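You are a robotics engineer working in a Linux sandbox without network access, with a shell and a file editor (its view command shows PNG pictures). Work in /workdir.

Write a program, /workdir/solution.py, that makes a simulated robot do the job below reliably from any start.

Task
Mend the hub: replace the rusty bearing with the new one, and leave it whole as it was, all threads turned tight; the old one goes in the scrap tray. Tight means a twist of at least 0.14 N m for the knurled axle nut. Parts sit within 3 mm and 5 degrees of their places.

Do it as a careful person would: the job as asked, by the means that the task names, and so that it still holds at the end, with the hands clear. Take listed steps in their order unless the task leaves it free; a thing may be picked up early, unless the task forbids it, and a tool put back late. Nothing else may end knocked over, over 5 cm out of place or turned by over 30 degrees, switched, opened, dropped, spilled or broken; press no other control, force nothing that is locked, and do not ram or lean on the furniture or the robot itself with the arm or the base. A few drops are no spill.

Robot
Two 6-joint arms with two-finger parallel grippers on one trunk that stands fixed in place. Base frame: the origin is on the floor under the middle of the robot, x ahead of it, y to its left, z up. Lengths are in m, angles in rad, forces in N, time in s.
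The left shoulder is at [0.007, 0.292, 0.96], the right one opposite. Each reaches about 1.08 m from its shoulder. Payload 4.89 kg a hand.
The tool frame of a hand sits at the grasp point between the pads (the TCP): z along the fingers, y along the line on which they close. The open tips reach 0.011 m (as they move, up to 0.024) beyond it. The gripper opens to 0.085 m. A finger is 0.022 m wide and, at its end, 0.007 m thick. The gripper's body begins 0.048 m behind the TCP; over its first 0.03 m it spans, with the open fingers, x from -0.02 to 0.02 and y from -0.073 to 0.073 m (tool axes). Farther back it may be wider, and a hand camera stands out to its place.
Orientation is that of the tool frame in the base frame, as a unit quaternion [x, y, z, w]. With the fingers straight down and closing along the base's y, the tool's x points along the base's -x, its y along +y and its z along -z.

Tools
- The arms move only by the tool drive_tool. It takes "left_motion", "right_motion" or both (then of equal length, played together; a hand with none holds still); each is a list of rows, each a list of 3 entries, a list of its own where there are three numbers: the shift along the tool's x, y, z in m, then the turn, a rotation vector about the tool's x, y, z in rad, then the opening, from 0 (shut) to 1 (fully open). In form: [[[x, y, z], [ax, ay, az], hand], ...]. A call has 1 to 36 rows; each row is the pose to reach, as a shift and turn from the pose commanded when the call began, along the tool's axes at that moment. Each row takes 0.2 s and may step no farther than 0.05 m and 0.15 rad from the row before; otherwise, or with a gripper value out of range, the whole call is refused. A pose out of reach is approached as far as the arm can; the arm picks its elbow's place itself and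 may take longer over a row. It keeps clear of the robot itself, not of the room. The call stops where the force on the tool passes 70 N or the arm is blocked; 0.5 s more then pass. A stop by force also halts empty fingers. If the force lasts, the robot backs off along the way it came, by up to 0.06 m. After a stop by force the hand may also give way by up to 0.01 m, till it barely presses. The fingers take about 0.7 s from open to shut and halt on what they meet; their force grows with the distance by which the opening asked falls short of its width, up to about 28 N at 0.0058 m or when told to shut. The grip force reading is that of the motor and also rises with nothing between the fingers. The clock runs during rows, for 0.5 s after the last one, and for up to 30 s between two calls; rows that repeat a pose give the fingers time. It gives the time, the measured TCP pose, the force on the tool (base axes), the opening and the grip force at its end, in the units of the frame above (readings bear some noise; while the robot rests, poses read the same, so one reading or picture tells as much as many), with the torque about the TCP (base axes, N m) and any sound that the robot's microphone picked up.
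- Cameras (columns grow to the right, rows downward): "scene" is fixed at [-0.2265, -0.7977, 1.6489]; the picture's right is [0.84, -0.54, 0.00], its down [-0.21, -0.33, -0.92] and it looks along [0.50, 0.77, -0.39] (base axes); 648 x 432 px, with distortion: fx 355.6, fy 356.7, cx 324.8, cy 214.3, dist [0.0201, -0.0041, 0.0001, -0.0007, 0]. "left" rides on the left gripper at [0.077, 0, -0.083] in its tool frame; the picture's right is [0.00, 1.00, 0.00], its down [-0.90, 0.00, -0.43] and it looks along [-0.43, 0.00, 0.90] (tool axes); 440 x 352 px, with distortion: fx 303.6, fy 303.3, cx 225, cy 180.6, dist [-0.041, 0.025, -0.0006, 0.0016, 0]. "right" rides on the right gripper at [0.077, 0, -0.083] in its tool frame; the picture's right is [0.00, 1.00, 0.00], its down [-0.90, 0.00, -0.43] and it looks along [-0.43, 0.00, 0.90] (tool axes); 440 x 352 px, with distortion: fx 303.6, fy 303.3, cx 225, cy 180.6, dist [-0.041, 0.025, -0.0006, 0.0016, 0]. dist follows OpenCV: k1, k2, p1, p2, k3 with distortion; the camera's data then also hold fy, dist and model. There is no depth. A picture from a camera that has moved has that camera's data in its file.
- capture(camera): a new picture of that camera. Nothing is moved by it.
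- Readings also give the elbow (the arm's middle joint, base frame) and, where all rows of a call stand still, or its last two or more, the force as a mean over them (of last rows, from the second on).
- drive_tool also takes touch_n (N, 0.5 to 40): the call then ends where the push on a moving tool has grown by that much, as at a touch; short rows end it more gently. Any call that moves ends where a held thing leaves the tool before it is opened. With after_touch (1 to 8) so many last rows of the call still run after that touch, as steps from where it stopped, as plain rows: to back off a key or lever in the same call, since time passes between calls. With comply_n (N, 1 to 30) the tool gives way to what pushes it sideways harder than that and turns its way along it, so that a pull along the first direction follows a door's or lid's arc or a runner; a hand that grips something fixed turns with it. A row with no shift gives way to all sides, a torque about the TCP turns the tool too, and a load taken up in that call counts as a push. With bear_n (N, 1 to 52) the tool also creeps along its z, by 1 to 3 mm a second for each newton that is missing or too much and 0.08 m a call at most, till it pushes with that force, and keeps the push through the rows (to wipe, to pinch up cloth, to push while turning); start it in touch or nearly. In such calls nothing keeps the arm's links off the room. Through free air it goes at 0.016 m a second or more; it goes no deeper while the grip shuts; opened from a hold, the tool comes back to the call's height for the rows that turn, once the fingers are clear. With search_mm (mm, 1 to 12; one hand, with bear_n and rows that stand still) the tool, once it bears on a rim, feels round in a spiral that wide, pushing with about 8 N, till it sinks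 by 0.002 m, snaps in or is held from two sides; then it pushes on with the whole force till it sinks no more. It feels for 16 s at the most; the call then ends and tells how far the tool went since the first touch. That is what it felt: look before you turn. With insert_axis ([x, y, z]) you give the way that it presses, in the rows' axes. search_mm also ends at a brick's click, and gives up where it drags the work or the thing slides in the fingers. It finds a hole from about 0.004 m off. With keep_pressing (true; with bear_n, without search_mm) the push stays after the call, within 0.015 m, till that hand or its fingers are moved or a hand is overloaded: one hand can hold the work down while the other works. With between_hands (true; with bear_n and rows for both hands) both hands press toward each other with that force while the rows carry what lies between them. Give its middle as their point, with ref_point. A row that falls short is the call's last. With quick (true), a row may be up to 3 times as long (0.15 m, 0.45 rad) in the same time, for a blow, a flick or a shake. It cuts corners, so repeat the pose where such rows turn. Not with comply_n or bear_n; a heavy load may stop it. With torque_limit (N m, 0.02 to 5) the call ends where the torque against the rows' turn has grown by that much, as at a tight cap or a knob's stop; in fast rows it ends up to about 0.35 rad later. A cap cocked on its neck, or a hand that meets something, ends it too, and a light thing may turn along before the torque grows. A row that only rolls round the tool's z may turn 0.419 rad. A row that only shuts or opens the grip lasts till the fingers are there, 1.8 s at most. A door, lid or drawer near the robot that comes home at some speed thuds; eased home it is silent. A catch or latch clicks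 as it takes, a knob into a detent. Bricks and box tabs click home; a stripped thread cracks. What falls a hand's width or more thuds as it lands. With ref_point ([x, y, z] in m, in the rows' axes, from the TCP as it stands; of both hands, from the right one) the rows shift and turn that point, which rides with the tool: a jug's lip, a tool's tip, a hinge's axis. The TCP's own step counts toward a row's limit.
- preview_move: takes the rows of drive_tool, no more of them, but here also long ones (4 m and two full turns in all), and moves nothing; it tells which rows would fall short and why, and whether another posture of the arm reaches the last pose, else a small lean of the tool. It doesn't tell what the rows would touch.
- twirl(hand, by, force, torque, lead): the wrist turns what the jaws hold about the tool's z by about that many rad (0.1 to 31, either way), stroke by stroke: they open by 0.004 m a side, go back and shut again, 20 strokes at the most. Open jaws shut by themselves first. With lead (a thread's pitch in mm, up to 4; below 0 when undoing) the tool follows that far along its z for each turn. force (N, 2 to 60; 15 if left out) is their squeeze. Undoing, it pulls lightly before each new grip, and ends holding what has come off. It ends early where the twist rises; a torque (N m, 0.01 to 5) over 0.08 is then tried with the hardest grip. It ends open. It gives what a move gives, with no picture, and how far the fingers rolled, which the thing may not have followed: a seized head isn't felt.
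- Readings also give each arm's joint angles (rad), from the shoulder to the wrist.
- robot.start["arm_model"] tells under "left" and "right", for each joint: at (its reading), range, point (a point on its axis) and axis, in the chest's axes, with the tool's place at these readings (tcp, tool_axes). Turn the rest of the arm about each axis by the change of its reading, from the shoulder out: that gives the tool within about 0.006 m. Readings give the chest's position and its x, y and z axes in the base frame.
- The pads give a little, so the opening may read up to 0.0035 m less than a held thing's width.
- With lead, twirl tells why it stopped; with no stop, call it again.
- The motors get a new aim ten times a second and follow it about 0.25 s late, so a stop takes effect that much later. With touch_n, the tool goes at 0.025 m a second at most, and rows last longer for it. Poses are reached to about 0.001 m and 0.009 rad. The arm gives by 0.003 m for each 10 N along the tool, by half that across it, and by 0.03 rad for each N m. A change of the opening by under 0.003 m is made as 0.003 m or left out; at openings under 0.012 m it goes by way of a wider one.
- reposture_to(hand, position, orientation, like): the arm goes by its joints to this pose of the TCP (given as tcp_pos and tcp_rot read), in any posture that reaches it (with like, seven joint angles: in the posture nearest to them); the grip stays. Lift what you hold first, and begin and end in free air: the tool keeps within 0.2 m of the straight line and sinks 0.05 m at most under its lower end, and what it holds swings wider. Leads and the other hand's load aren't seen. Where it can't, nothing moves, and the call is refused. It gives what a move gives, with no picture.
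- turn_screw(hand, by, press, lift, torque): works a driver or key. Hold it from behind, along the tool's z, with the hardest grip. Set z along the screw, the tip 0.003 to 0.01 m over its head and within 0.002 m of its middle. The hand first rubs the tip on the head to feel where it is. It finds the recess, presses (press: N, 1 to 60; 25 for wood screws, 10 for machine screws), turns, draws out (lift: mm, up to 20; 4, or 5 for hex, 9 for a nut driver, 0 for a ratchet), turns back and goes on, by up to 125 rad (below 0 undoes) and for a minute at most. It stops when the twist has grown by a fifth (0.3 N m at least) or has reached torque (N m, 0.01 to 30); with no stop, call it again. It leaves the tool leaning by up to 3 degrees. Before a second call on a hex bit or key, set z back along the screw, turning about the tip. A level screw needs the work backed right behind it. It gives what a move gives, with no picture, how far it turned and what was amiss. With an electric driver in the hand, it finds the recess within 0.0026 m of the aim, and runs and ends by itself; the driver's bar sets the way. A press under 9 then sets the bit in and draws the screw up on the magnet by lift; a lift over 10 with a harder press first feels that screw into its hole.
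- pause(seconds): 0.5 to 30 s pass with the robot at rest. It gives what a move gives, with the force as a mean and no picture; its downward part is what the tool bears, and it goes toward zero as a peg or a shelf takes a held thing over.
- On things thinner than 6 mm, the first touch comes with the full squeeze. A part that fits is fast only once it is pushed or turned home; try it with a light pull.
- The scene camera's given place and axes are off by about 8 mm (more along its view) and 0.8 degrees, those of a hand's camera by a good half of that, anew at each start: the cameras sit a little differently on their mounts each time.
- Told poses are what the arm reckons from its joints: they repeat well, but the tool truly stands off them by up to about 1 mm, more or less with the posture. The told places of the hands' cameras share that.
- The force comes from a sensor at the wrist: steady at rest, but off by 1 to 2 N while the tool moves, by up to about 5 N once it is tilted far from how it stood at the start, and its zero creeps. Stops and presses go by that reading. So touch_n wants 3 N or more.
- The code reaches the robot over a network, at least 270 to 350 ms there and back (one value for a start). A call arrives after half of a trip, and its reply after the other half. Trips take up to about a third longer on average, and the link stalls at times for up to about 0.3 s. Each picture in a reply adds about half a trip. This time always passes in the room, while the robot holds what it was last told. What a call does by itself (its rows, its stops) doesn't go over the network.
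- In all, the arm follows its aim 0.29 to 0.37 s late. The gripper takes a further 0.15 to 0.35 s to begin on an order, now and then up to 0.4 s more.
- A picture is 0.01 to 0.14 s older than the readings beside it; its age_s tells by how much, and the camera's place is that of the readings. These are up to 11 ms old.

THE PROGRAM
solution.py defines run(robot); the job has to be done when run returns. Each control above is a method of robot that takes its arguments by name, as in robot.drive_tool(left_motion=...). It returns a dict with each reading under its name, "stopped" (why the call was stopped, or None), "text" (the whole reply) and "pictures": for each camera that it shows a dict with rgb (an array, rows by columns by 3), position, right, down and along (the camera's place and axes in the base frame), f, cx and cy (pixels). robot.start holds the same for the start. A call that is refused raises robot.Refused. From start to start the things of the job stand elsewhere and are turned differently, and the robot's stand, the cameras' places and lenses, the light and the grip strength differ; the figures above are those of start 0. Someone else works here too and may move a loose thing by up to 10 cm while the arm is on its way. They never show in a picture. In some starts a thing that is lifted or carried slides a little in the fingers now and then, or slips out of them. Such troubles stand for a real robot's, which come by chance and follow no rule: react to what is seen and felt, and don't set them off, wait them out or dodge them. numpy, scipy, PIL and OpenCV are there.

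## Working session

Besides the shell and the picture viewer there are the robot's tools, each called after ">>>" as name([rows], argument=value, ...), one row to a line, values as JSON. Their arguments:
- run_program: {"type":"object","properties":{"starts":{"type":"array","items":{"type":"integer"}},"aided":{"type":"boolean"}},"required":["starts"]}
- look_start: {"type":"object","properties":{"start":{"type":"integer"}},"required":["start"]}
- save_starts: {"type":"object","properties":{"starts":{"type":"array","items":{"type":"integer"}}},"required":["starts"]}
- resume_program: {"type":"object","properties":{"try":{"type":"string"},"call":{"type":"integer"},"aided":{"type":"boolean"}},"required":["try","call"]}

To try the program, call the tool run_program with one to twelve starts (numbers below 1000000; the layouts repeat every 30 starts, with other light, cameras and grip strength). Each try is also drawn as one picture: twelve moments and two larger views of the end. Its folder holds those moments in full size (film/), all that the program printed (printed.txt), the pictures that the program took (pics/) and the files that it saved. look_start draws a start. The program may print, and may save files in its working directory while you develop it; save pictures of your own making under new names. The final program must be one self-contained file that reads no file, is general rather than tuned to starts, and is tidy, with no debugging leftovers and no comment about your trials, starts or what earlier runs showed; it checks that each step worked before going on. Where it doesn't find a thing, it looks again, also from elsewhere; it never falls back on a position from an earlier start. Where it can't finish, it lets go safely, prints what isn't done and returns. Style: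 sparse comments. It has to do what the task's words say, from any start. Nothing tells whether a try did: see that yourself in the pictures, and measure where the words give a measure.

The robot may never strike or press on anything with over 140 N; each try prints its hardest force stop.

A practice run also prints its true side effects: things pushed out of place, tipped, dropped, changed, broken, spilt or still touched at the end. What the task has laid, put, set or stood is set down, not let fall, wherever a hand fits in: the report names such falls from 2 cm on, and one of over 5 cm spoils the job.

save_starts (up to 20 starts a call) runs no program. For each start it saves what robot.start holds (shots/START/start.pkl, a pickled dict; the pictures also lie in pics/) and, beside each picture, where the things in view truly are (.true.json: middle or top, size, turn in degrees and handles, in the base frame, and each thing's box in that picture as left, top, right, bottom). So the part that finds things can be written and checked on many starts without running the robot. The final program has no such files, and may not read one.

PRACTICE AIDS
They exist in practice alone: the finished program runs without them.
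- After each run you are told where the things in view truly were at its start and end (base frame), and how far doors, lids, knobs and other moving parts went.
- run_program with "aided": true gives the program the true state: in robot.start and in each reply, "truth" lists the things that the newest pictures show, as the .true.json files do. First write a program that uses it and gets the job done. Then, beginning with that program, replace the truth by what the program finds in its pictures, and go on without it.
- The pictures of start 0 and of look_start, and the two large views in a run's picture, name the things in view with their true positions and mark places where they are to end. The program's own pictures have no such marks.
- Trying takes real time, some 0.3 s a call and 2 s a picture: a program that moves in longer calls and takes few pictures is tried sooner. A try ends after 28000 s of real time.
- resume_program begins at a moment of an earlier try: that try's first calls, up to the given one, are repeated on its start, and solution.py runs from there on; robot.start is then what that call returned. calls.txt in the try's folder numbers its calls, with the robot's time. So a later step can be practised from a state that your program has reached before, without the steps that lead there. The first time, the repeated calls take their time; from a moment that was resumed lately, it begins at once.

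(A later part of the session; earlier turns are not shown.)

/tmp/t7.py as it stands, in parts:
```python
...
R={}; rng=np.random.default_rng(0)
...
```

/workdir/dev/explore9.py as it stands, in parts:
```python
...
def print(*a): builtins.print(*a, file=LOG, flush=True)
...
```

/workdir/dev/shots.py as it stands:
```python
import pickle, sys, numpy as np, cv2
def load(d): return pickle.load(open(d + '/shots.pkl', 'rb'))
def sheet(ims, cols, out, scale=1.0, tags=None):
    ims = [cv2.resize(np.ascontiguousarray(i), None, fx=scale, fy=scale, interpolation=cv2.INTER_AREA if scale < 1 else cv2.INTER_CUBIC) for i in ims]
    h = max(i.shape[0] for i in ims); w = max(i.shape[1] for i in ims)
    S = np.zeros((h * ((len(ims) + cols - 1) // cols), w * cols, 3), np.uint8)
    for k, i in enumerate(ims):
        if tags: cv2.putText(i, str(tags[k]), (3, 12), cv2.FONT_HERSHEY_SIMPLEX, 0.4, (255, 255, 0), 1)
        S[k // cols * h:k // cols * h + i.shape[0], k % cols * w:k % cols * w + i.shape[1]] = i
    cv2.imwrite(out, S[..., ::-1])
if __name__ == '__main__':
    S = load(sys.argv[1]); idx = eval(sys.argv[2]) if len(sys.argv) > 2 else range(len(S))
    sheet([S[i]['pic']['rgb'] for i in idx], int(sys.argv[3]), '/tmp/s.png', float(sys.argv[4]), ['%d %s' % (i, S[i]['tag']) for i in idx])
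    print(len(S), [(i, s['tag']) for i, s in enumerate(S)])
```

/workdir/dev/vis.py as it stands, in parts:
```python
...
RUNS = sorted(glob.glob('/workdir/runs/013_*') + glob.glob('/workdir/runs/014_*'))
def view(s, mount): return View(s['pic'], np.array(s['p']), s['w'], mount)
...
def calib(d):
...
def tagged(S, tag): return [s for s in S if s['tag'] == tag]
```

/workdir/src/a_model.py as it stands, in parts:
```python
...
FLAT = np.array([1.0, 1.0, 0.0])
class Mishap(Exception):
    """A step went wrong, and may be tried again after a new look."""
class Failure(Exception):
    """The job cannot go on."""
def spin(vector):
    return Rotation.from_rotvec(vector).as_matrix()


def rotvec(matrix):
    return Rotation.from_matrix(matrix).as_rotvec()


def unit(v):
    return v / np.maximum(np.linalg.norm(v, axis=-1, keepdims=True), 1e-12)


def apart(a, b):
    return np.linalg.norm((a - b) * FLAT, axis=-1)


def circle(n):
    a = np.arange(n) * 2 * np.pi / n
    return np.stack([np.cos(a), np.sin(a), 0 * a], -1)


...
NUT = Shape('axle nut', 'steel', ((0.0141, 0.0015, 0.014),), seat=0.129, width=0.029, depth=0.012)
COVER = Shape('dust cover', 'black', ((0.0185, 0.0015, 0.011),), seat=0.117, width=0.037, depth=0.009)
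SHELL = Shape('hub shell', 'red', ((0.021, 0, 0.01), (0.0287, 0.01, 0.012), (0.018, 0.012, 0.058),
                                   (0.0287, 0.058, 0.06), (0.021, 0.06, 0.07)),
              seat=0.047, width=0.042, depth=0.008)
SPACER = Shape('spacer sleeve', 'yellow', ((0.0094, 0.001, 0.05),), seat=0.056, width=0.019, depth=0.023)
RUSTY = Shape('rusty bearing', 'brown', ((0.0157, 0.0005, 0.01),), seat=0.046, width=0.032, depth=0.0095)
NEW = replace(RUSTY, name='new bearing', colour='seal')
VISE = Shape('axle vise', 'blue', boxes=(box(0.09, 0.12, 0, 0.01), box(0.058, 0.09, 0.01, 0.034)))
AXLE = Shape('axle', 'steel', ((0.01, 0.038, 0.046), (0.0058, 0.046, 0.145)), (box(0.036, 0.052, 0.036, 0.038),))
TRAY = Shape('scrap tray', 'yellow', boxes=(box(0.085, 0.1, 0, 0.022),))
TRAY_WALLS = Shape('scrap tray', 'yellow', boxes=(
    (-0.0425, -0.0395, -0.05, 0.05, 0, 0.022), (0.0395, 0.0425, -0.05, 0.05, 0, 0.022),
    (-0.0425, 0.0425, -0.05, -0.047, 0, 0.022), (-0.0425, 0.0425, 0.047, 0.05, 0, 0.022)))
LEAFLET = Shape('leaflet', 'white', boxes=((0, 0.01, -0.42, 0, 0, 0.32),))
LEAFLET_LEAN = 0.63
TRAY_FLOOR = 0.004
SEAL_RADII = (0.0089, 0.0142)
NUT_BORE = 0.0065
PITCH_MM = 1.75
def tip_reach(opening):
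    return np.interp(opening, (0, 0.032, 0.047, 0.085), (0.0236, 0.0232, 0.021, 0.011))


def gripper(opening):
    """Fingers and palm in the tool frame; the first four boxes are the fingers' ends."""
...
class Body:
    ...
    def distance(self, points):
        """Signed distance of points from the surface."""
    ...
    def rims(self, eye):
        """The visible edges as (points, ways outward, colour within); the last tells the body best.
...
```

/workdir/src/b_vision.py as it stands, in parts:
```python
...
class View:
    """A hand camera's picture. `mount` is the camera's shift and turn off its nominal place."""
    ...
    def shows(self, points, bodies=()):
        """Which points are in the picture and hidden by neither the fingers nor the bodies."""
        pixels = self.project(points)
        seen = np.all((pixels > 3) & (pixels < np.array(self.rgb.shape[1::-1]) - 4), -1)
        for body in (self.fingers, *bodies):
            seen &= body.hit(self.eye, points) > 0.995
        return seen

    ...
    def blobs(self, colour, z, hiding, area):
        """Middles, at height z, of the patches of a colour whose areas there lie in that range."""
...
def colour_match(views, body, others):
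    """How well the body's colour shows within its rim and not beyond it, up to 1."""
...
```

View /tmp/s.png

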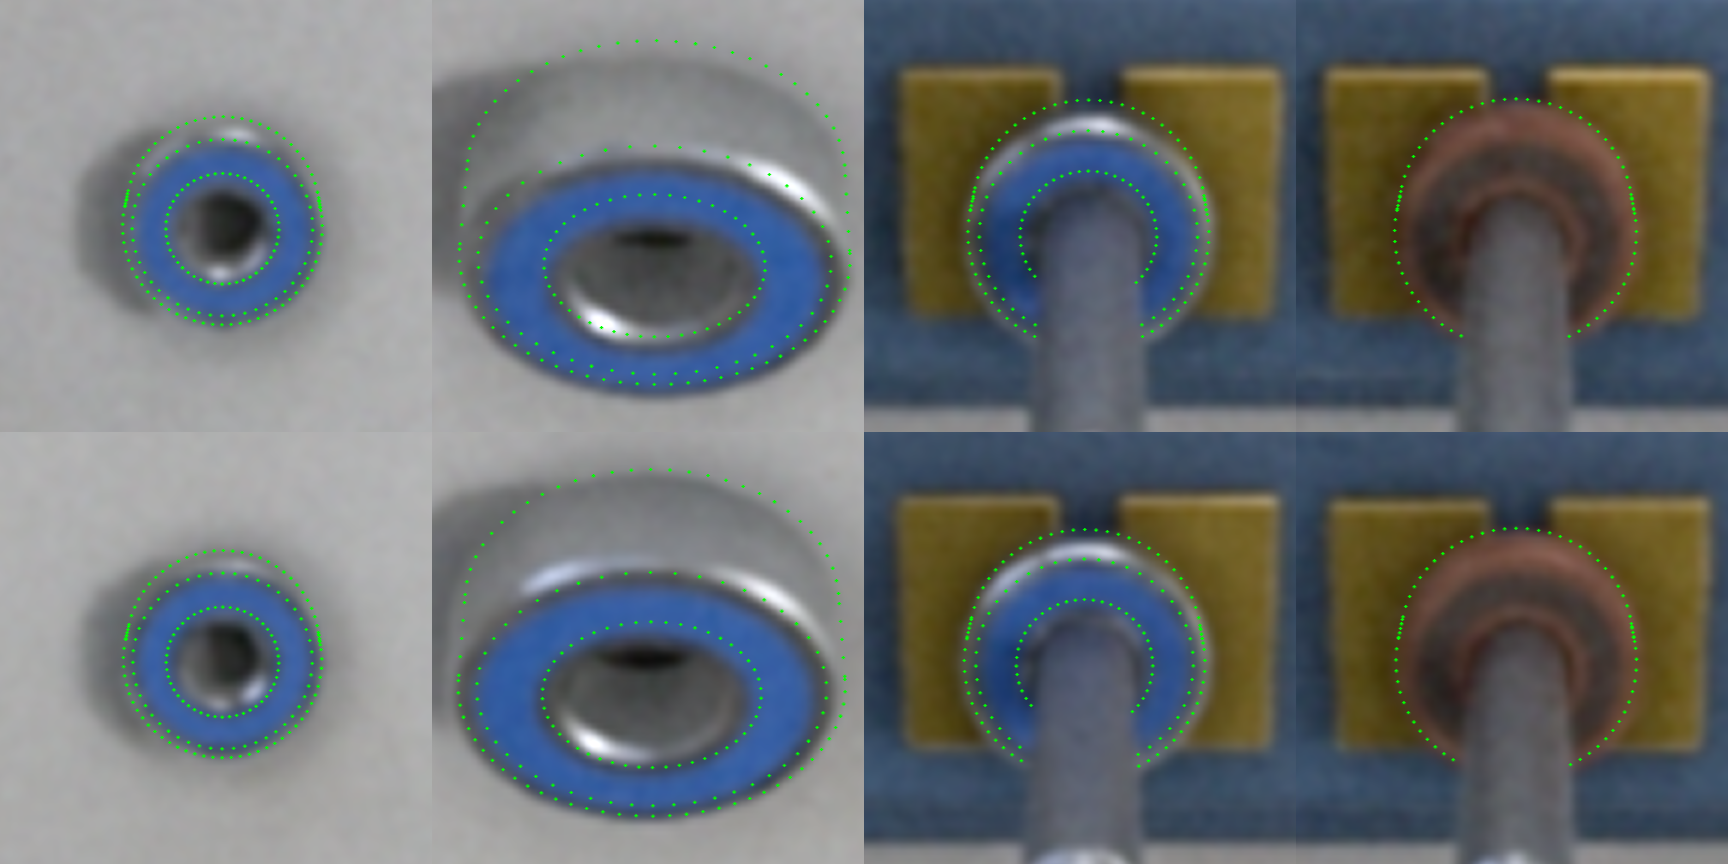

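```bash
cd /workdir; sed -i 's/SEAL_RADII = (0.0089, 0.0142)/SEAL_RADII = (0.0083, 0.0136)/; s/((0.0157, 0.0005, 0.01),), seat=0.046, width=0.032, depth=0.0095/((0.0157, 0.001, 0.0104),), seat=0.046, width=0.032, depth=0.0098/' src/a_model.py; python3 /tmp/t7.py | grep -E "bearing" | head -8
cat > /tmp/t9.py <<'E'
exec(open('/workdir/dev/vis.py').read())
for sh,n in ((NEW,'new'),(SPACER,'spacer'),(SHELL,'shell'),(COVER,'cover'),(NUT,'nut')):
  for d in RUNS:
    S,m,foot,e=calib(d); out=[]
    for tag in ('picked ','hover '):
        s=tagged(S,tag+n)[-1]; v=view(s,m); R=v.fingers.rot
        off={'new':-R@[0.011,0,0.0233]+[-0.003,0,0.0005],'spacer':Z*0.0503,'shell':Z*0.0848,'cover':Z*0.0243,'nut':Z*0.0243}[n]
        b=Body(sh,v.fingers.foot-off,np.eye(3)); m0=b.middle
        q=fit([v],[b],[],(0.003,0.001,0.003),(0,0.1,0),reaches=(12,7,4,2,2) if n!='nut' else (5,4,2,2))
        out.append('%.2f %.2f %s %5.1f'%(q,colour_match([v],b,[]),np.round((b.middle-m0)*1000,1),np.degrees(rotvec(b.rot)[1])))
    if n=='new' or d in RUNS[::3]: print(n,d[-2:],' | '.join(out))
E
python3 /tmp/t9.py
```

```text
overview       new bearing    share 0.67-0.97 col 0.98-1.00  mean [0.5 0.3] max [1.2 1.2]
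table new      new bearing    share 0.58-0.79 col 1.00-1.00  mean [0.6 0.2] max [1. 1.]
near new       new bearing    share 0.72-0.79 col 1.00-1.00  mean [ 0.5 -0.1] max [1.4 0.7]
in tray        rusty bearing  share 0.73-0.94 col 0.42-0.60  mean [0.9 0.3] max [1.7 0.8]
before rusty   rusty bearing  share 0.67-0.84 col 0.76-0.98  mean [0.6 0.5] max [1.1 1.1]
after new      new bearing    share 0.79-0.96 col 0.98-0.99  mean [0.9 0.1] max [1.4 0.3]
after new      rusty bearing  share 0.63-0.99 col -0.02-0.13  mean [1.2 0.2] max [1.9 0.5]
before rusty   new bearing    share 0.27-0.81 col -0.00-0.03  mean [ -5.2 -10.6] max [14.4 29.1]
new 74 0.76 1.00 [-1.9  0.   1.5]   0.7 | 0.87 1.00 [-1.7  0.1  1.5]   0.8
new 14 0.77 1.00 [-1.7  0.1  1.6]   0.9 | 0.93 0.98 [-2.   0.   1.7]   0.4
new 15 0.77 0.98 [-1.5  0.3  0.6]   0.6 | 0.88 0.99 [-1.5  0.3  0.7]  -0.2
new 31 0.77 0.95 [-1.2 -0.3  1.4]   0.5 | 0.91 0.96 [-0.5 -0.1  1.1]   0.6
new 35 0.78 0.93 [-1.4  0.   1.2]   1.1 | 0.85 0.92 [-0.3  0.1  0.7]   0.4
new 45 0.71 1.00 [-2.1 -0.1  0.9]   0.7 | 0.90 1.00 [-1.9 -0.   0.9]   0.4
new 46 0.76 0.99 [-1.  -0.2  1.4]   0.5 | 0.87 1.00 [-1.  -0.1  1.5]   0.1
new 50 0.87 0.98 [-1.4  0.1  1.6]   0.9 | 0.89 0.96 [-1.1  0.1  1.5]   0.4
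new 56 0.74 1.00 [-1.6  0.   0.7]   0.6 | 0.84 0.97 [-2.  -0.   0.8]   0.4
new 58 0.73 0.96 [-1.4 -0.   1.6]   0.8 | 0.90 0.88 [-1.3 -0.   1.5]   0.6
spacer 74 0.94 0.85 [ 0.2 -0.1  0.2]   0.1 | 0.98 0.84 [ 0.  -0.   0.5]  -0.1
spacer 31 0.94 0.82 [ 1.4 -0.5  0.1]  -0.3 | 0.94 0.78 [ 1.5 -0.3 -0. ]  -0.1
spacer 46 1.00 0.88 [ 1.5 -0.2  0.2]  -0.5 | 0.98 0.84 [ 1.3 -0.1  0.4]  -0.7
spacer 58 1.00 0.84 [ 0.2 -0.3  0.4]  -0.4 | 0.98 0.77 [ 0.8 -0.2 -0.5]   0.5
shell 74 0.99 0.97 [-0.3  0.   0.8]  -0.3 | 1.00 0.96 [-0.3 -0.   0.8]  -0.4
shell 31 0.96 0.97 [ 0.1 -0.3  0.4]  -0.2 | 0.99 0.97 [-0.1 -0.3  0.5]   0.0
shell 46 0.97 0.97 [ 0.4 -0.2  1.1]  -0.3 | 0.99 0.95 [ 0.3 -0.2  1.1]  -0.2
shell 58 0.97 0.97 [ 0.3 -0.1  0.2]  -0.2 | 1.00 0.97 [ 0.1 -0.2  0.2]   0.1
cover 74 0.97 0.84 [1.1 0.  1.5]   0.2 | 0.99 0.90 [1.3 0.  1.1]  -0.2
cover 31 0.93 0.80 [ 1.9 -0.2  0.9]   0.6 | 0.90 0.86 [ 2.1 -0.2  0.5]  -0.3
cover 46 0.98 0.89 [ 1.3 -0.1  1. ]   0.2 | 0.98 0.90 [ 1.6 -0.1  0.6]  -0.8
cover 58 0.97 0.89 [ 0.4 -0.2  1.2]   0.7 | 1.00 0.87 [ 0.5 -0.1  0.9]  -0.0
nut 74 0.83 0.84 [-0.6 -0.1  0.3]  -3.7 | 0.87 0.97 [-0.8  0.2  0.5]  -2.3
nut 31 0.71 0.75 [ 1.8 -0.7 -1.1]  -6.0 | 0.80 0.73 [ 0.5 -0.3  0.7]  -0.3
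nut 46 0.79 0.96 [ 1.1 -0.1 -0.2]  -2.6 | 0.90 0.95 [ 0.5 -0.1  0.3]  -5.0
nut 58 0.79 0.86 [-0.7 -0.4  0.4]  -4.5 | 0.89 0.94 [-1.1 -0.2  1.1]  -2.3
```

```bash
cd /workdir; cat > src/c_hand.py <<'E'


# ---------------------------------------------------------------- arms

DOWN = np.diag([-1.0, 1.0, -1.0])
FULL_OPENING = 0.085
CREEP = 0.0012   # m a row, where a touch is expected
# Camera, its bracket and the gripper's base as balls (x, y, z, radius) in the tool frame.
WRIST_BALLS = np.array([(0.08, 0, -0.092, 0.028), (0.045, 0, -0.11, 0.025), (0, 0, -0.11, 0.042)])
LINK_RADIUS = 0.06


def pointing(yaw, pitch=0.0):
    """Tool axes with the fingers down and leaning toward the heading; the camera is behind."""
    return spin(Z * yaw) @ spin(-Y * pitch) @ DOWN


def filled(boxes):
    grids = [np.meshgrid(*[np.linspace(a, b, int((b - a) / 0.008) + 2) for a, b in np.reshape(solid, (3, 2))])
             for solid in boxes]
    return np.vstack([np.stack(grid, -1).reshape(-1, 3) for grid in grids])


class Hand:
    """One arm. Its rows count from the pose last commanded, so that is kept in `aim` and `aim_rot`."""

    def __init__(self, robot, side):
        self.robot, self.side = robot, side
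        model = {key: np.array(value) for key, value in robot.start['arm_model'][side].items()}
        chest, chest_axes = np.array(robot.start['chest position']), np.array(robot.start['chest axes'])
        self.home, self.limits = model['at'], model['range']
        self.pivots, self.hinges = chest + model['point'] @ chest_axes, model['axis'] @ chest_axes
        self.home_tcp, self.home_rot = chest + model['tcp'] @ chest_axes, (model['tool_axes'] @ chest_axes).T
        self.roll_sign = np.sign(self.hinges[-1] @ self.home_rot[:, 2])
        self.rest_at = self.pivots[0] * [0, 1.2, 1] + [0.38, 0, 0.24]
        self.mount, self.calibrated = np.zeros(6), False
        self.load = None   # the held body, in the tool frame
        self.read(robot.start)
        self.aim, self.aim_rot, self.opening = self.tcp, self.rot, FULL_OPENING
        self.clear_z = self.tcp[2] - 0.03   # over this, nothing is in the way

    def read(self, reply):
        self.tcp, quaternion, self.force, self.torque, self.width, self.joints = (
            np.array(reply[f'{self.side}_{key}'])
            for key in ('tcp_pos', 'tcp_rot', 'ft_force', 'ft_torque', 'gripper_width', 'joint angles'))
        self.rot = Rotation.from_quat(quaternion).as_matrix()

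    def held(self):
        return Body(self.load.shape, self.tcp + self.rot @ self.load.foot, self.rot @ self.load.rot)

    def look(self):
        picture = self.robot.capture(camera=self.side)['pictures'][self.side]
        return View(picture, self.tcp, self.width, self.mount)

    def solve(self, tcp, rot):
        """Joint angles and the joints' places for a pose, or None if it is out of reach."""
        joints = self.home.copy()
        roll = self.home_rot.T @ rot
        joints[-1] += self.roll_sign * np.arctan2(roll[1, 0] - roll[0, 1], roll[0, 0] + roll[1, 1])
        for _ in range(30):
            turn, shift, pivots, hinges = np.eye(3), np.zeros(3), np.zeros((7, 3)), np.zeros((7, 3))
            for k, angle in enumerate(joints - self.home):
                pivots[k], hinges[k] = turn @ self.pivots[k] + shift, turn @ self.hinges[k]
                step = spin(hinges[k] * angle)
                turn, shift = step @ turn, step @ (shift - pivots[k]) + pivots[k]
            at = turn @ self.home_tcp + shift
            error = np.append(tcp - at, 0.3 * rotvec(rot @ (turn @ self.home_rot).T))
            if np.linalg.norm(error) < 0.001:
                joints[-1] = (joints[-1] + np.pi) % (2 * np.pi) - np.pi
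                room = np.minimum(joints - self.limits[:, 0], self.limits[:, 1] - joints)
                return (joints, pivots) if np.all(room[self.limits[:, 1] > 0] > 0.25) else None
            rates = np.vstack([np.cross(hinges, at - pivots).T, 0.3 * hinges.T])
            change = rates.T @ np.linalg.solve(rates @ rates.T + 1e-4 * np.eye(6), error)
            joints += change * min(1, 0.4 / np.abs(change).max())
        return None

    def clearances(self, tcp, rot, opening, bodies, top):
        """Least gaps of the fingers and of the rest of the arm, coming down to a pose from above."""
        solved = self.solve(tcp, rot)
        if solved is None or self.solve(tcp * FLAT + Z * max(self.crossing(rot), tcp[2]), rot) is None:
            return -1, -1
        boxes = gripper(opening).boxes
        fingers, palm = (filled(part) @ rot.T + tcp for part in (boxes[:4], boxes[4:]))
        links = np.vstack([np.linspace(a, b, 7) for a, b in zip(solved[1][3:], solved[1][4:])])
        rest = np.vstack([palm, WRIST_BALLS[:, :3] @ rot.T + tcp, links])
        radii = np.concatenate([np.zeros(len(palm)), WRIST_BALLS[:, 3], np.full(len(links), LINK_RADIUS)])
        lifts = Z * np.array([0, 0.015, 0.04, 0.08])[:, None, None]
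        return (min(fingers[:, 2].min() - top + 0.002, *(b.distance(fingers + lifts).min() for b in bodies)),
                min((rest[:, 2] - radii).min() - top, *((b.distance(rest + lifts) - radii).min() for b in bodies)))

    def crossing(self, rot):
        """The height of the TCP at which the hand and its load pass over everything."""
        hang = 0.026
        if self.load:
            ends = self.load.foot + np.outer((0, self.load.shape.height), self.load.rot[:, 2])
            for r in (rot, self.aim_rot):
                rim = self.load.shape.radius * np.linalg.norm((r @ self.load.rot)[:2, 2])
                hang = max(hang, rim - (ends @ r.T)[:, 2].min())
        return self.clear_z + hang

    def row(self, tcp, rot, share=1.0):
        shift, turn = self.aim_rot.T @ (tcp - self.aim), rotvec(self.aim_rot.T @ rot)
        return [(shift * share).tolist(), (turn * share).tolist(), min(1.0, float(self.opening) / FULL_OPENING)]

    def drive(self, rows, **options):
        reply = self.robot.drive_tool(**{f'{self.side}_motion': rows}, **options)
        self.read(reply)
        self.aim, self.aim_rot = self.tcp, self.rot
        stop = reply['stopped'] or ''
        if self.load and self.opening == 0 and ('left the tool' in stop or self.width < self.load.shape.width - 0.005):
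            raise Mishap(f'the {self.load.shape.name} slipped')
        return stop

    def move(self, tcp=None, rot=None, opening=None, step=0.04, hold=0, **options):
        """Move straight to a pose; return whether a touch that was asked for ended the move."""
        tcp, rot = self.aim if tcp is None else tcp, self.aim_rot if rot is None else rot
        self.opening = self.opening if opening is None else opening
        shift, turn, _ = self.row(tcp, rot)
        count = int(max(np.linalg.norm(shift) / step, np.linalg.norm(turn) / 0.13)) + 1
        if count + hold > 36:
            part = self.aim + (tcp - self.aim) * 30 / count, self.aim_rot @ spin(np.array(turn) * 30 / count)
            return self.move(*part, step=step, **options) or self.move(tcp, rot, step=step, hold=hold, **options)
        stop = self.drive([self.row(tcp, rot, min(k / count, 1)) for k in range(1, count + hold + 1)], **options)
        if 'as much as was asked' in stop:
            return True
        if stop or np.linalg.norm(self.tcp - tcp) > 0.003 + 0.0003 * np.linalg.norm(self.force):
            raise Mishap(stop or 'the arm fell short')
        self.aim, self.aim_rot = tcp, rot
        return False

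    def trim(self, tcp):
        """Move to a place close by, and work off what the joints' friction leaves."""
        rot = self.aim_rot
        point = self.load.foot if self.load else Z * 0.02
        self.move(tcp)
        for _ in range(4):
            error = tcp + rot @ point - (self.tcp + self.rot @ point)
            if apart(error, 0) < 0.0004:
                break
            self.move(self.aim + 0.7 * error)

    def go(self, tcp, rot, opening=None):
        """Rise clear, cross over and come down to a pose."""
        height = self.crossing(rot)
        if self.aim[2] < height - 0.002:
            self.move(self.aim * FLAT + Z * height, step=0.02)
        solved = self.solve(tcp, rot)
        roll = (solved[0][-1] - self.joints[-1]) * self.roll_sign if solved else 0
        if abs(roll) > 2.2:
            self.move(rot=self.aim_rot @ spin(Z * roll / 2))
        self.move(tcp * FLAT + Z * max(height, tcp[2]), rot, opening)
        if tcp[2] < height:
            self.move(tcp, step=0.02)

    def reaches(self, tcp, rot):
        rows = [self.row(tcp * FLAT + Z * max(self.crossing(rot), tcp[2]), rot), self.row(tcp, rot)]
        text = self.robot.preview_move(**{f'{self.side}_motion': rows})['text']
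        return 'fall short' not in text

    def search(self):
        """Press the load down and feel round till it sinks onto the axle."""
        still = [self.row(self.aim, self.aim_rot)] * 3
        self.drive(still, bear_n=8, search_mm=5, insert_axis=(-self.aim_rot[2]).tolist())

    def twirl(self, **options):
        reply = self.robot.twirl(hand=self.side, **options)
        self.read(reply)
        self.aim, self.aim_rot = self.tcp, self.rot
        self.opening = 0 if self.width < NUT.width + 0.002 else self.width
        return reply['text']

    def rest(self):
        self.go(self.rest_at, DOWN, FULL_OPENING)
E
cat > src/d_job.py <<'E'


# ---------------------------------------------------------------- finding things

CELL = 0.002
CLOSE, WIDE = 0.2, 0.33   # heights of the TCP over the top for a look
LOOKOUTS = [((-0.03, 0), 0), ((0.08, 0.14), 0), ((0.06, -0.15), 0), ((-0.1, 0.15), 0), ((-0.1, -0.15), 0),
            ((0.2, 0.22), 0), ((0.05, 0), -1.3), ((0.05, 0), 1.3), ((-0.05, 0.15), -1.3), ((-0.05, -0.15), 1.3)]
GOOD, FAIR = 0.55, 0.3


class Bench:
    """What is known of the things on the top, and the looks that keep it true."""

    def __init__(self, robot):
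        self.right, self.left = Hand(robot, 'right'), Hand(robot, 'left')
        self.hand = self.right
        self.at = {}

    @property
    def hub(self):
        return self.at[VISE].foot

    @property
    def top(self):
        return self.hub[2]

    def on_axle(self, body):
        return bool(body.shape.seat) and apart(body.middle, self.hub) < 0.005 and not body.grounded

    def seated(self, body):
        return self.on_axle(body) and abs(body.foot[2] - self.top - body.shape.seat) < 0.002

    def in_tray(self, body):
        tray = self.at.get(TRAY)
        return tray is not None and tray.distance(body.middle * FLAT + Z * tray.middle[2]) < -0.012

    def stack(self):
        return [self.at[VISE], self.at[AXLE], *(body for body in self.at.values() if self.on_axle(body))]

    def others(self, shape=None):
        absent = (shape, self.hand.load and self.hand.load.shape)
        return [replace(body, shape=TRAY_WALLS) if body.shape == TRAY else body
                for body in self.at.values() if body.shape not in absent]

    def overlook(self, point, height, yaw=0.0, pitch=0.0, side=0.0):
        """Take a picture of a point, leaning toward it if it is too far; None if out of reach."""
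        hand = self.hand
        outward = unit((point - hand.pivots[0]) * FLAT)
        for lean in (0, 0.2, 0.4, 0.56):
            rot = spin(np.cross(outward, Z) * lean) @ pointing(yaw, pitch)
            eye, ray = rot @ (CAMERA_AT + Y * side), rot @ (Z - 0.36 * X)
            tcp = point - eye - ray * (point[2] - eye[2] - self.top - height) / ray[2]
            if ray[2] < -0.5 and hand.solve(tcp, rot):
                hand.go(tcp, rot, None if hand.load else FULL_OPENING)
                return hand.look()
        return None

    def find_hub(self):
        """Find the whole hub from high up, at whatever height it stands."""
        hand, chest = self.hand, self.hand.pivots[0, 2]
        for x, y in ((0.55, -0.15), (0.68, -0.15), (0.5, 0.1), (0.5, -0.4), (0.42, -0.15)):
            hand.go(np.array([x, y, chest + 0.28]), DOWN)
            view, found = hand.look(), []
            for z in chest - np.array([0.01, 0.06, 0.11, 0.16, 0.21]):
                for point, yaw in product(view.blobs('blue', z + 0.02, (), (0.003, 0.02)), (0, 0.8, 1.6, 2.4)):
                    group = [Body(s, point + Z * (s.seat - 0.02), spin(Z * yaw)) for s in (VISE, AXLE, SHELL, COVER, NUT)]
                    share = fit([view], group, (), (0.02, 0.02, 0.03), (0, 0, 0.3), reaches=(16, 10, 6, 4, 2))
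                    found.append((share * colour_match([view], group[2], group[3:]), group))
            score, group = max(found, key=lambda f: f[0], default=(0, None))
            if score > 0.45:
                self.at = {body.shape: body for body in group}
                self.right.clear_z = self.left.clear_z = self.top + AXLE.height + 0.012
                return view
        raise Failure('the hub was not found')

    def calibrate(self, views=(), height_known=True):
        """Find how the hand's camera sits on its mount, from views of the vise all round."""
        views = list(views)
        for height, yaw, pitch in ((0.22, 0, 0), (0.19, 1.4, 0), (0.19, -1.4, 0), (0.2, 0, 0.45), (0.19, 0, 0)):
            views += filter(None, [self.overlook(self.hub + Z * 0.09, height, yaw, pitch)])
        self.fit_camera(views, 0 if height_known else 0.01)
        return views

    def fit_camera(self, views, rise):
        group = self.stack()
        share = fit(views, group, [b for b in self.others() if b not in group], (0.01, 0.01, rise), (0, 0, 0.05),
                    camera=True, reaches=(20, 12, 8, 4, 2, 2))
        if share < 0.5:
            raise Mishap('the pictures of the hub do not agree')
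        self.hand.calibrated = True

    def map_top(self):
        """Map the bare part of the top, and from it the foot of the leaflet behind."""
        xs, ys = np.arange(-0.26, 0.32, CELL), np.arange(-0.36, 0.36, CELL)
        self.grid = self.hub + np.stack(np.meshgrid(xs, ys, 0, indexing='ij'), -1)[:, :, 0]
        around = np.abs(apart(self.grid, self.hub) - 0.095) < 0.015
        bare = np.zeros_like(around)
        for offset, yaw in LOOKOUTS[:3]:
            view = self.overlook(self.hub + (*offset, 0), WIDE, yaw)
            if view:
                plain = cv2.erode(view.plain(self.grid).astype(np.uint8), np.ones((3, 3)))
                labels = cv2.connectedComponents(plain, connectivity=4)[1]
                bare |= labels == 1 + np.argmax(np.bincount(labels[around], minlength=2)[1:])
        if not bare.any():
            raise Mishap('no bare place was seen')
        self.room = cv2.distanceTransform(np.pad(bare, 1).astype(np.uint8), cv2.DIST_L2, 5)[1:-1, 1:-1] * CELL
        self.bounds = self.grid[bare].min(0) - 0.02, self.grid[bare].max(0) + (0.06, 0.03, 0)
        back = xs[len(xs) - 1 - np.argmax(bare[::-1], 0)]
        foot = np.median(back[(ys > -0.12) & (ys < 0.05)]) + 0.003
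        end = ys[(ys > 0) & (back > foot + 0.02)].min(initial=ys[-1])
        self.at[LEAFLET] = Body(LEAFLET, self.hub + (foot, end, 0), spin(Y * LEAFLET_LEAN))

    def candidates(self, view, shape):
        """Places on the top where the thing's colour shows."""
        colour = 'dark' if shape == NUT else shape.colour
        hiding = [body for body in self.at.values() if body.shape != shape and (
            body.shape == LEAFLET or colour in ('black', 'dark') or colour == 'yellow' and body.shape in (TRAY, AXLE))]
        face = 1.3e-4 if shape == NUT else 2 * shape.radius * max(shape.height, 1.4 * shape.radius)
        points = view.blobs(colour, self.top + min(shape.height / 2, 0.02), hiding, (0.08 * face, 3 * face))
        points = [p for p in points if np.all((p > self.bounds[0])[:2] & (p < self.bounds[1])[:2])]
        last = self.at.get(shape, self.at[VISE]).foot
        return sorted(points, key=lambda p: apart(p, last))[:4]

    def judge(self, views, body):
        """Fit a guess to the views, settle it on what it rests on, and score it."""
        shape, others = body.shape, self.others(body.shape)
        if shape == VISE:
            riders = [replace(b, foot=body.foot + (b.foot - self.hub), rot=body.rot) for b in self.stack()[1:]]
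            others = [b for b in others if b not in self.stack()] + riders
        if shape.boxes:
            share = fit(views, [body], others, (0.01, 0.01, 0), (0, 0, 0.2))
        elif self.on_axle(body) and body.tilt == 0:
            share = fit(views, [body], others, (1e-4, 1e-4, 0.003), reaches=(5, 3, 2))
        else:
            share = fit(views, [body], others, 0.008, 0.15)
            if body.rot[2, 2] < 0:
                body.foot, body.rot = 2 * body.middle - body.foot, body.rot @ spin(X * np.pi)
            floor = self.top + TRAY_FLOOR * self.in_tray(body)
            body.grounded = body.tilt < 0.2 and abs(body.middle[2] - shape.height / 2 - floor) < 0.0035
            if body.grounded:
                body.foot, body.rot = body.middle * FLAT + Z * floor, np.eye(3)
                share = fit(views, [body], others, (0.005, 0.005, 0), reaches=(4, 2, 2))
        return share * min(1, colour_match(views, body, others) / 0.45) ** 2, body

    def recognise(self, views, shape):
        """The thing as the views show it, or None."""
        guesses = [replace(self.at[shape])] if shape in self.at else []
        if shape.seat and views[0].shows(self.hub + Z * shape.seat):
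            rises = np.arange(0, 0.017, 0.002) if shape == NUT else (0,)
            guesses += [Body(shape, self.hub + Z * (shape.seat + rise), np.eye(3)) for rise in rises]
        seen = [(view, point) for view in views for point in self.candidates(view, shape)]
        for (_, point), yaw in product(seen, (0, 0.8, 1.6, 2.4) if shape.boxes else (0,)):
            guesses.append(Body(shape, point * FLAT + Z * self.top, spin(Z * yaw), True))
        found = []
        for guess in guesses:
            found.append(self.judge(views, guess))
            if found[-1][0] > GOOD and found[-1][1].grounded:
                return found[-1][1]
        score, body = max(found, key=lambda f: f[0], default=(0, None))
        if shape.seat and shape != NUT and not (score > GOOD and self.seated(body)):
            found += [self.judge(views, guess) for guess in self.odd_guesses(seen, shape)]
            score, body = max(found, key=lambda f: f[0], default=(0, None))
        return body if score > FAIR else None

    def odd_guesses(self, seen, shape):
        """The part leaning or on its side, wherever two views' rays to its colour meet."""
        for (first, a), (second, b) in product(seen, seen):
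            if id(first) < id(second):
                rays = np.stack([a - first.eye, second.eye - b], -1)
                along = np.linalg.lstsq(rays, second.eye - first.eye, rcond=None)[0]
                middle = first.eye + rays[:, 0] * along[0]
                if np.linalg.norm(middle - second.eye + rays[:, 1] * along[1]) < 0.008 and middle[2] > self.top - 0.01:
                    for turn in (np.zeros(3), *circle(6) * 0.55, *circle(8) * 1.1, *circle(12)[:6] * np.pi / 2):
                        yield Body(shape, middle - spin(turn)[:, 2] * shape.height / 2, spin(turn))

    def inspect(self, shape, point, yaw=0.0):
        """Look closely from two sides for the thing near a point, and note what else has moved."""
        for _ in range(2):
            views = [view for side in (0.035, -0.035) if (view := self.overlook(point, CLOSE, yaw, side=side))]
            if len(views) < 2:
                return None
            if shape != VISE and apart(point, self.hub) < 0.06:
                self.note(self.recognise(views, VISE) or self.locate(VISE))
            body = self.recognise(views, shape)
            if body is None:
                return None
            self.note(body)
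            if apart(body.middle, point) < 0.03:
                break
            point = body.middle
        for other in list(self.at.values()):
            if other.grounded and other.shape not in (shape, VISE) and not self.still_there(views[0], other):
                self.note(self.recognise(views, other.shape) or other)
        return body

    def still_there(self, view, body):
        """False only if the place is in plain sight and the thing is not in it."""
        others = self.others(body.shape)
        return (view.shows(body.rims(view.eye)[-1][0], others).mean() < 0.8
                or colour_match([view], body, others) > 0.15)

    def note(self, body):
        if body.shape == VISE:
            if apart(body.foot, self.hub) < 0.0005:
                return
            for rider in self.stack()[1:]:
                rider.foot = rider.foot + body.foot - self.hub
            self.at[AXLE].rot = body.rot
        self.at[body.shape] = body

    def locate(self, shape):
        """Find a thing: where it last was, or else from further and further places."""
        body = shape in self.at and self.inspect(shape, self.at[shape].middle)
        for offset, yaw in LOOKOUTS:
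            view = not body and self.overlook(self.hub + (*offset, 0), WIDE, yaw)
            for point in self.candidates(view, shape)[:2] if view else ():
                body = body or self.inspect(shape, point, yaw)
        if not body:
            raise Failure(f'the {shape.name} was not found')
        return body


# ---------------------------------------------------------------- the job

SLANT = 0.56   # a bearing is held aslant, or the palm would meet the axle before it is seated
PLAY = 0.014   # how much wider than a part the fingers open
TWIST = 0.2    # N m that the nut must bear without turning
TRIES = 10


class Job(Bench):
    def survey(self):
        self.left.rest()
        views = self.calibrate([self.find_hub()], height_known=False)
        self.map_top()
        rise = self.feel_top() - self.top
        for body in self.at.values():
            body.foot = body.foot + Z * rise
        self.fit_camera(views, 0)
        self.locate(TRAY)
        self.locate(NEW)

    def feel_top(self):
        hand, spot = self.hand, next(self.free_spots())
        hand.go(spot + Z * (tip_reach(0) + 0.01), DOWN, 0)
        if not hand.move(hand.aim - Z * 0.02, step=CREEP, touch_n=4):
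            raise Mishap('the top was not felt where it was seen')
        return hand.tcp[2] - tip_reach(0)

    def free_spots(self):
        """Bare places near the hub, the best first; a slanted hand needs room in front of things."""
        points, room = self.grid[::5, ::5] * FLAT + Z * self.top, self.room[::5, ::5]
        things = [body for body in self.others() if body.shape != LEAFLET]
        room = np.min([room, *(body.distance(points) for body in things)], axis=0)
        spacing = np.min([apart((points - body.middle) * (0.45, 1, 0), 0) for body in things], axis=0)
        worth = np.minimum(room, 0.065) + np.minimum(spacing, 0.085) - 0.15 * apart(points, self.hub)
        worth[(room < 0.035) | (points[..., 0] > self.hub[0] + 0.03)] = -1
        while worth.max() > -1:
            spot = points[np.unravel_index(worth.argmax(), worth.shape)]
            worth[apart(points, spot) < 0.035] = -1
            yield spot
        raise Failure('there is no free place on the top')

    def best_pose(self, hand, poses, opening, others):
        """Of poses (extra cost, tcp, rot) the most upright one that is clear of things, or None."""
        ranked = sorted(((extra + np.arccos(-rot[2, 2].clip(-1, 1)) + 0.3 * np.linalg.norm(rotvec(rot @ DOWN)), tcp, rot)
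                         for extra, tcp, rot in poses), key=lambda pose: pose[0])
        clear = []
        for cost, tcp, rot in ranked:
            if rot[2, 2] > -0.5 or len(clear) > 3 and cost > sorted(c[0] for c in clear)[3]:
                continue
            fingers, rest = hand.clearances(tcp, rot, opening, others, self.top)
            if fingers > 0.0005 and rest > 0.004:
                clear.append((cost + 150 * max(0, 0.004 - fingers) + 50 * max(0, 0.02 - rest), tcp, rot))
        for _, tcp, rot in sorted(clear, key=lambda pose: pose[0])[:6]:
            if hand is not self.hand or hand.reaches(tcp, rot):
                return tcp, rot
        return None

    def grip_for(self, hand, body, pitches):
        """The TCP, axes and opening with which to take a part by its sides, or None."""
        shape, poses = body.shape, []
        for pitch, heading, flip, inset in product(pitches, circle(24), (0, 1), (0, 0.004)):
            if flip and (not pitch or body.tilt < 0.1) or inset and body.tilt < 0.1 or pitch > SLANT and not flip:
                continue
            rot = body.rot @ pointing(np.arctan2(heading[1], heading[0]), pitch)
            lead = np.interp(pitch, (0, SLANT), (0.011, 0.003)) + inset
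            corner = body.foot + body.rot @ (Z * (shape.height - shape.depth + inset / 2) - heading * lead)
            poses.append((pitch / 2 + 50 * inset, corner - rot @ (0.011, 0, tip_reach(shape.width)),
                          rot @ spin(Z * np.pi * flip)))
        for play in (PLAY, PLAY / 2):
            pose = self.best_pose(hand, poses, shape.width + play, [*self.others(shape), body])
            if pose:
                return (*pose, shape.width + play)
        return None

    def pose_for(self, foot):
        """The pose in which the held part stands upright at a place, or None."""
        hand = self.hand
        rots = [spin(Z * yaw) @ hand.load.rot.T for yaw in np.arange(24) * np.pi / 12]
        poses = [(0, foot - rot @ hand.load.foot, rot) for rot in rots]
        return self.best_pose(hand, poses, hand.load.shape.width + PLAY, self.others())

    def use(self, hand):
        if hand is not self.hand:
            self.hand.rest()
            self.hand = hand
        if not hand.calibrated:
            self.calibrate()

    def reach_round(self, body, pitches=(0,)):
        """Bring the open fingers round a part."""
        hand, shape = self.hand, body.shape
        grip = self.grip_for(hand, body, pitches)
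        if grip is None:
            raise Failure(f'there is no way to grip the {shape.name}')
        tcp, rot, opening = grip
        hand.go(tcp + Z * 0.04, rot, opening)
        if body.grounded:
            view, near, others = hand.look(), replace(body), self.others(shape)
            fit([view], [near], others, (0.005, 0.005, 0))
            if colour_match([view], near, others) < 0.25 or apart(near.foot, body.foot) > 0.004:
                raise Mishap(f'the {shape.name} has been moved')
            tcp, body.foot = tcp + (near.foot - body.foot) / 2, (near.foot + body.foot) / 2
        if hand.move(tcp + Z * 0.004, step=0.003, touch_n=6):
            raise Mishap(f'something is in the way of the {shape.name}')
        hand.trim(tcp)

    def hold(self, body):
        hand = self.hand
        middle = hand.rot.T @ (body.middle - hand.tcp) * (1, 0, 1)
        rot = hand.aim_rot.T @ body.rot
        hand.load = Body(body.shape, middle - rot[:, 2] * body.shape.height / 2, rot)
        del self.at[body.shape]

    def take(self, body, pitches):
        self.reach_round(body, pitches)
        self.hand.move(opening=0)
        if abs(self.hand.width - body.shape.width) > 0.003:
            raise Mishap(f'the {body.shape.name} was missed')
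        on_axle = self.on_axle(body)
        self.hold(body)
        if on_axle:
            self.lift_off()

    def lift_off(self):
        hand = self.hand
        if hand.move(hand.aim * FLAT + Z * hand.crossing(hand.aim_rot), step=0.003, touch_n=9):
            self.let_go()
            raise Mishap('the part sticks on the axle')

    def let_go(self):
        hand = self.hand
        body, hand.load = hand.held(), None
        self.at[body.shape] = body
        hand.move(opening=body.shape.width + PLAY)

    def in_fingers(self):
        """How the held part looks to sit: its middle and its axis in the tool frame."""
        hand = self.hand
        view, body = hand.look(), hand.held()
        fit([view], [body], (), (0.003, 0.001, 0.003), (0, 0.1, 0), frame=hand.rot)
        if colour_match([view], body, ()) < 0.2:
            raise Mishap(f'the {body.shape.name} is not where it was gripped')
        return hand.rot.T @ (body.middle - hand.tcp), hand.rot.T @ body.rot[:, 2]

    def lower(self, pose, check=None):
        """Lower the held part till it stands, and let go."""
        hand, (tcp, rot) = self.hand, pose
        if check:
            hand.go(tcp + Z * 0.06, rot)
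            if not check():
                return False
            hand.move(tcp + Z * 0.016, step=0.02)
        else:
            hand.go(tcp + Z * 0.016, rot)
        if not hand.move(tcp - Z * 0.008, step=CREEP, touch_n=4) or hand.tcp[2] > tcp[2] + 0.0085:
            return False
        shape = hand.load.shape
        self.let_go()
        self.at[shape] = Body(shape, self.at[shape].foot - Z * (hand.tcp[2] - tcp[2]), np.eye(3), True)
        return True

    def put_aside(self):
        shape = self.hand.load.shape
        for spot in self.free_spots():
            if shape == NEW and not self.grip_for(self.right, Body(NEW, spot, np.eye(3)), (SLANT,)):
                continue
            pose = self.pose_for(spot)
            if pose and self.lower(pose):
                return
            if pose:
                self.room[apart(self.grid, spot) < 0.05] = 0

    def take_anyhow(self, body):
        """Take a part with whichever hand can."""
        shape = body.shape
        if self.on_axle(body):
            return self.take(body, (SLANT,) if shape in (RUSTY, NEW) else (0,))
        pitches = (0, SLANT / 2, SLANT, 0.8)
        if not self.grip_for(self.hand, body, pitches):
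            self.use(self.left)
            body = self.locate(shape)
        return self.take(body, pitches)

    def park(self, body):
        if body.shape == NUT and self.on_axle(body):
            self.unscrew(body)
        else:
            self.take_anyhow(body)
        if self.hand.load:
            self.put_aside()

    def unscrew(self, nut):
        """Give the nut some turns, and hold it if it comes off."""
        hand = self.hand
        self.reach_round(nut)
        if nut.foot[2] > self.top + NUT.seat + 0.01:
            start, opening = hand.aim, hand.opening
            hand.move(opening=0)
            if not hand.move(start + Z * 0.012, step=CREEP, touch_n=5):
                return self.hold(replace(nut, foot=nut.foot + Z * 0.012))
            hand.move(start, opening=opening)
        hand.twirl(by=-25, force=30, lead=-PITCH_MM)
        if hand.opening == 0:
            self.hold(replace(nut, foot=hand.tcp - Z * (tip_reach(NUT.width) + 0.003)))
            self.lift_off()

    def scrap(self, body):
        self.locate(TRAY)
        self.take_anyhow(body)
        for _ in range(3):
            tray = self.at[TRAY]
            pose = self.pose_for(tray.foot + Z * TRAY_FLOOR)
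            if pose and self.lower(pose, check=lambda: self.unmoved(tray)):
                return
            self.locate(TRAY)
        raise Mishap('the tray was not reached')

    def unmoved(self, body):
        view, now, others = self.hand.look(), replace(body), [*self.others(body.shape), self.hand.held()]
        fit([view], [now], others, (0.005, 0.005, 0))
        return colour_match([view], now, others) > 0.3 and apart(now.foot, body.foot) < 0.005

    def bring_to_axle(self, body):
        """Take a part and hold it just over the axle; False if it first had to be laid ready."""
        hand, shape = self.hand, body.shape
        pitches = (SLANT,) if shape == NEW else (0,)
        if not body.grounded or not self.grip_for(hand, body, pitches):
            self.park(body)
            return False
        self.take(body, pitches)
        before = self.in_fingers()
        pose = self.pose_for(self.hub + Z * shape.seat)
        if pose is None:
            raise Mishap('the way to the axle is not clear')
        over = pose[0] + Z * (AXLE.height - shape.seat + 0.005)
        hand.go(over + Z * 0.007, pose[1])
        slid, tipped = np.linalg.norm(np.subtract(self.in_fingers(), before), axis=1)
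        if slid > 0.003 or tipped > (0.15 if shape == NUT else 0.08):
            raise Mishap(f'the {shape.name} has shifted in the fingers')
        if not self.unmoved(self.at[VISE]):
            raise Mishap('the vise has been moved')
        hand.trim(over)
        return True

    def slide_down(self, goal, margin):
        """Lower the held part over the axle till its foot rests within the margin of that height."""
        hand, rot, stuck = self.hand, self.hand.aim_rot, 0
        while stuck < 3:
            foot = hand.held().foot
            start = hand.aim + hand.aim_rot @ hand.load.foot
            hand.move(start * FLAT + Z * (goal - 0.005) - rot @ hand.load.foot, rot, step=CREEP, touch_n=5)
            if hand.held().foot[2] < goal + margin:
                return
            hand.search()
            stuck += hand.held().foot[2] > foot[2] - 0.008
        raise Mishap(f'the {hand.load.shape.name} does not go onto the axle')

    def mount(self, body):
        if self.bring_to_axle(body):
            self.slide_down(self.top + body.shape.seat, 0.003)
            self.let_go()

    def screw_on(self, nut):
        """Take the nut one stage further: onto the axle, down its thread, or tight."""
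        hand = self.hand
        was_down, self.run_down = self.run_down, False
        if not self.on_axle(nut):
            if not self.bring_to_axle(nut):
                return
            self.slide_down(self.top + NUT.seat + 0.008, 0.0055)
            hand.search()
            self.at[NUT], hand.load = hand.held(), None
        elif was_down and not self.seated(nut):
            return self.until(NUT, lambda body: body.grounded, self.park)
        else:
            self.reach_round(nut)
        if was_down:
            self.tight = self.bears_twist()
        else:
            text = hand.twirl(by=25, force=20, lead=PITCH_MM, torque=0.26)
            self.run_down = 'twist' in text or self.seated(nut)
        hand.move(opening=NUT.width + PLAY)

    def bears_twist(self):
        """Turn the nut on by small steps till the wrist, at rest, feels the twist wanted."""
        hand, strong = self.hand, 0
        hand.move(hold=3)
        idle = hand.torque[2]
        hand.move(opening=0)
        for _ in range(50):
            hand.move(rot=hand.aim_rot @ spin(Z * 0.01), hold=2)
            strong += hand.torque[2] - idle > TWIST
            if strong == 2:
                return True
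        return False

    def recover(self):
        """Get the hand empty and clear, setting down what it still holds."""
        hand = self.hand
        for _ in range(3):
            try:
                if hand.load and abs(hand.width - hand.load.shape.width) < 0.005:
                    self.put_aside()
                elif hand.load:
                    below = hand.held().foot * FLAT + Z * self.top
                    self.at[hand.load.shape], hand.load = Body(hand.load.shape, below, np.eye(3), True), None
                hand.move(opening=max(hand.width + 0.005, 0.046))
                hand.move(hand.aim * FLAT + Z * max(hand.aim[2], hand.crossing(hand.aim_rot)), step=0.02)
                return
            except Mishap as trouble:
                print(f'Setback: {trouble}.')
        raise Failure('the hand could not be freed')

    def attempt(self, step):
        try:
            step()
            return True
        except (Mishap, self.hand.robot.Refused) as trouble:
            print(f'Setback: {trouble}.')
            self.recover()
            return False

    def until(self, shape, there, act):
        """Look for a part and act on it, till a look shows it where it belongs."""
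        def step():
            nonlocal done
            self.use(self.right)
            body = self.locate(shape)
            done = there(body)
            if not done:
                act(body)

        done = False
        for _ in range(TRIES):
            self.attempt(step)
            if done:
                return
        raise Failure(f'the {shape.name} could not be brought to its place')

    def do(self, to_do):
        if not any(self.attempt(self.survey) for _ in range(3)):
            raise Failure('the hub could not be measured')
        self.run_down = self.tight = False
        while to_do:
            self.until(*to_do[0][1:])
            to_do.pop(0)

    def steps(self):
        def parked(body):
            return body.grounded

        def scrapped(body):
            return body.grounded and self.in_tray(body)

        def tight(body):
            return self.tight and self.seated(body)

        return [*((f'take off the {s.name}', s, parked, self.park) for s in (NUT, COVER, SHELL, SPACER)),
                ('take off the rusty bearing', RUSTY, scrapped, self.scrap_old),
                *((f'fit the {s.name}', s, self.seated, self.mount) for s in (NEW, SPACER, SHELL, COVER)),
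                ('tighten the axle nut', NUT, tight, self.screw_on),
                ('leave the rusty bearing in the scrap tray', RUSTY, scrapped, self.scrap)]


def run(robot):
    job = Job(robot)
    to_do = job.steps()
    try:
        job.do(to_do)
        print('The hub is mended.')
    except Failure as reason:
        print(f'Stopped, as {reason}. Not done:', '; '.join(step[0] for step in to_do) + '.')
    try:
        if job.hand.load:
            job.recover()
        job.hand.rest()
    except (Mishap, Failure, robot.Refused) as reason:
        print(f'The hand could not be put away: {reason}.')
E
python3 - <<'E'
s=open('/workdir/src/d_job.py').read()
s=s.replace("self.scrap_old","self.scrap")
s=s.replace("""        self.locate(TRAY)
        self.locate(NEW)
""","""        self.locate(TRAY)
        self.locate(NEW)
        for shape in (RUSTY, SPACER):
            self.at[shape] = Body(shape, self.hub + Z * shape.seat, np.eye(3))
""")
open('/workdir/src/d_job.py','w').write(s)
s=open('/workdir/src/a_model.py').read()
s=s.replace("return Rotation.from_rotvec(vector).as_matrix()","return cv2.Rodrigues(np.asarray(vector, float))[0]")
open('/workdir/src/a_model.py','w').write(s)
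E
wc -l src/*
```

```text
  198 src/a_model.py
  191 src/b_vision.py
  173 src/c_hand.py
  603 src/d_job.py
 1165 total
```

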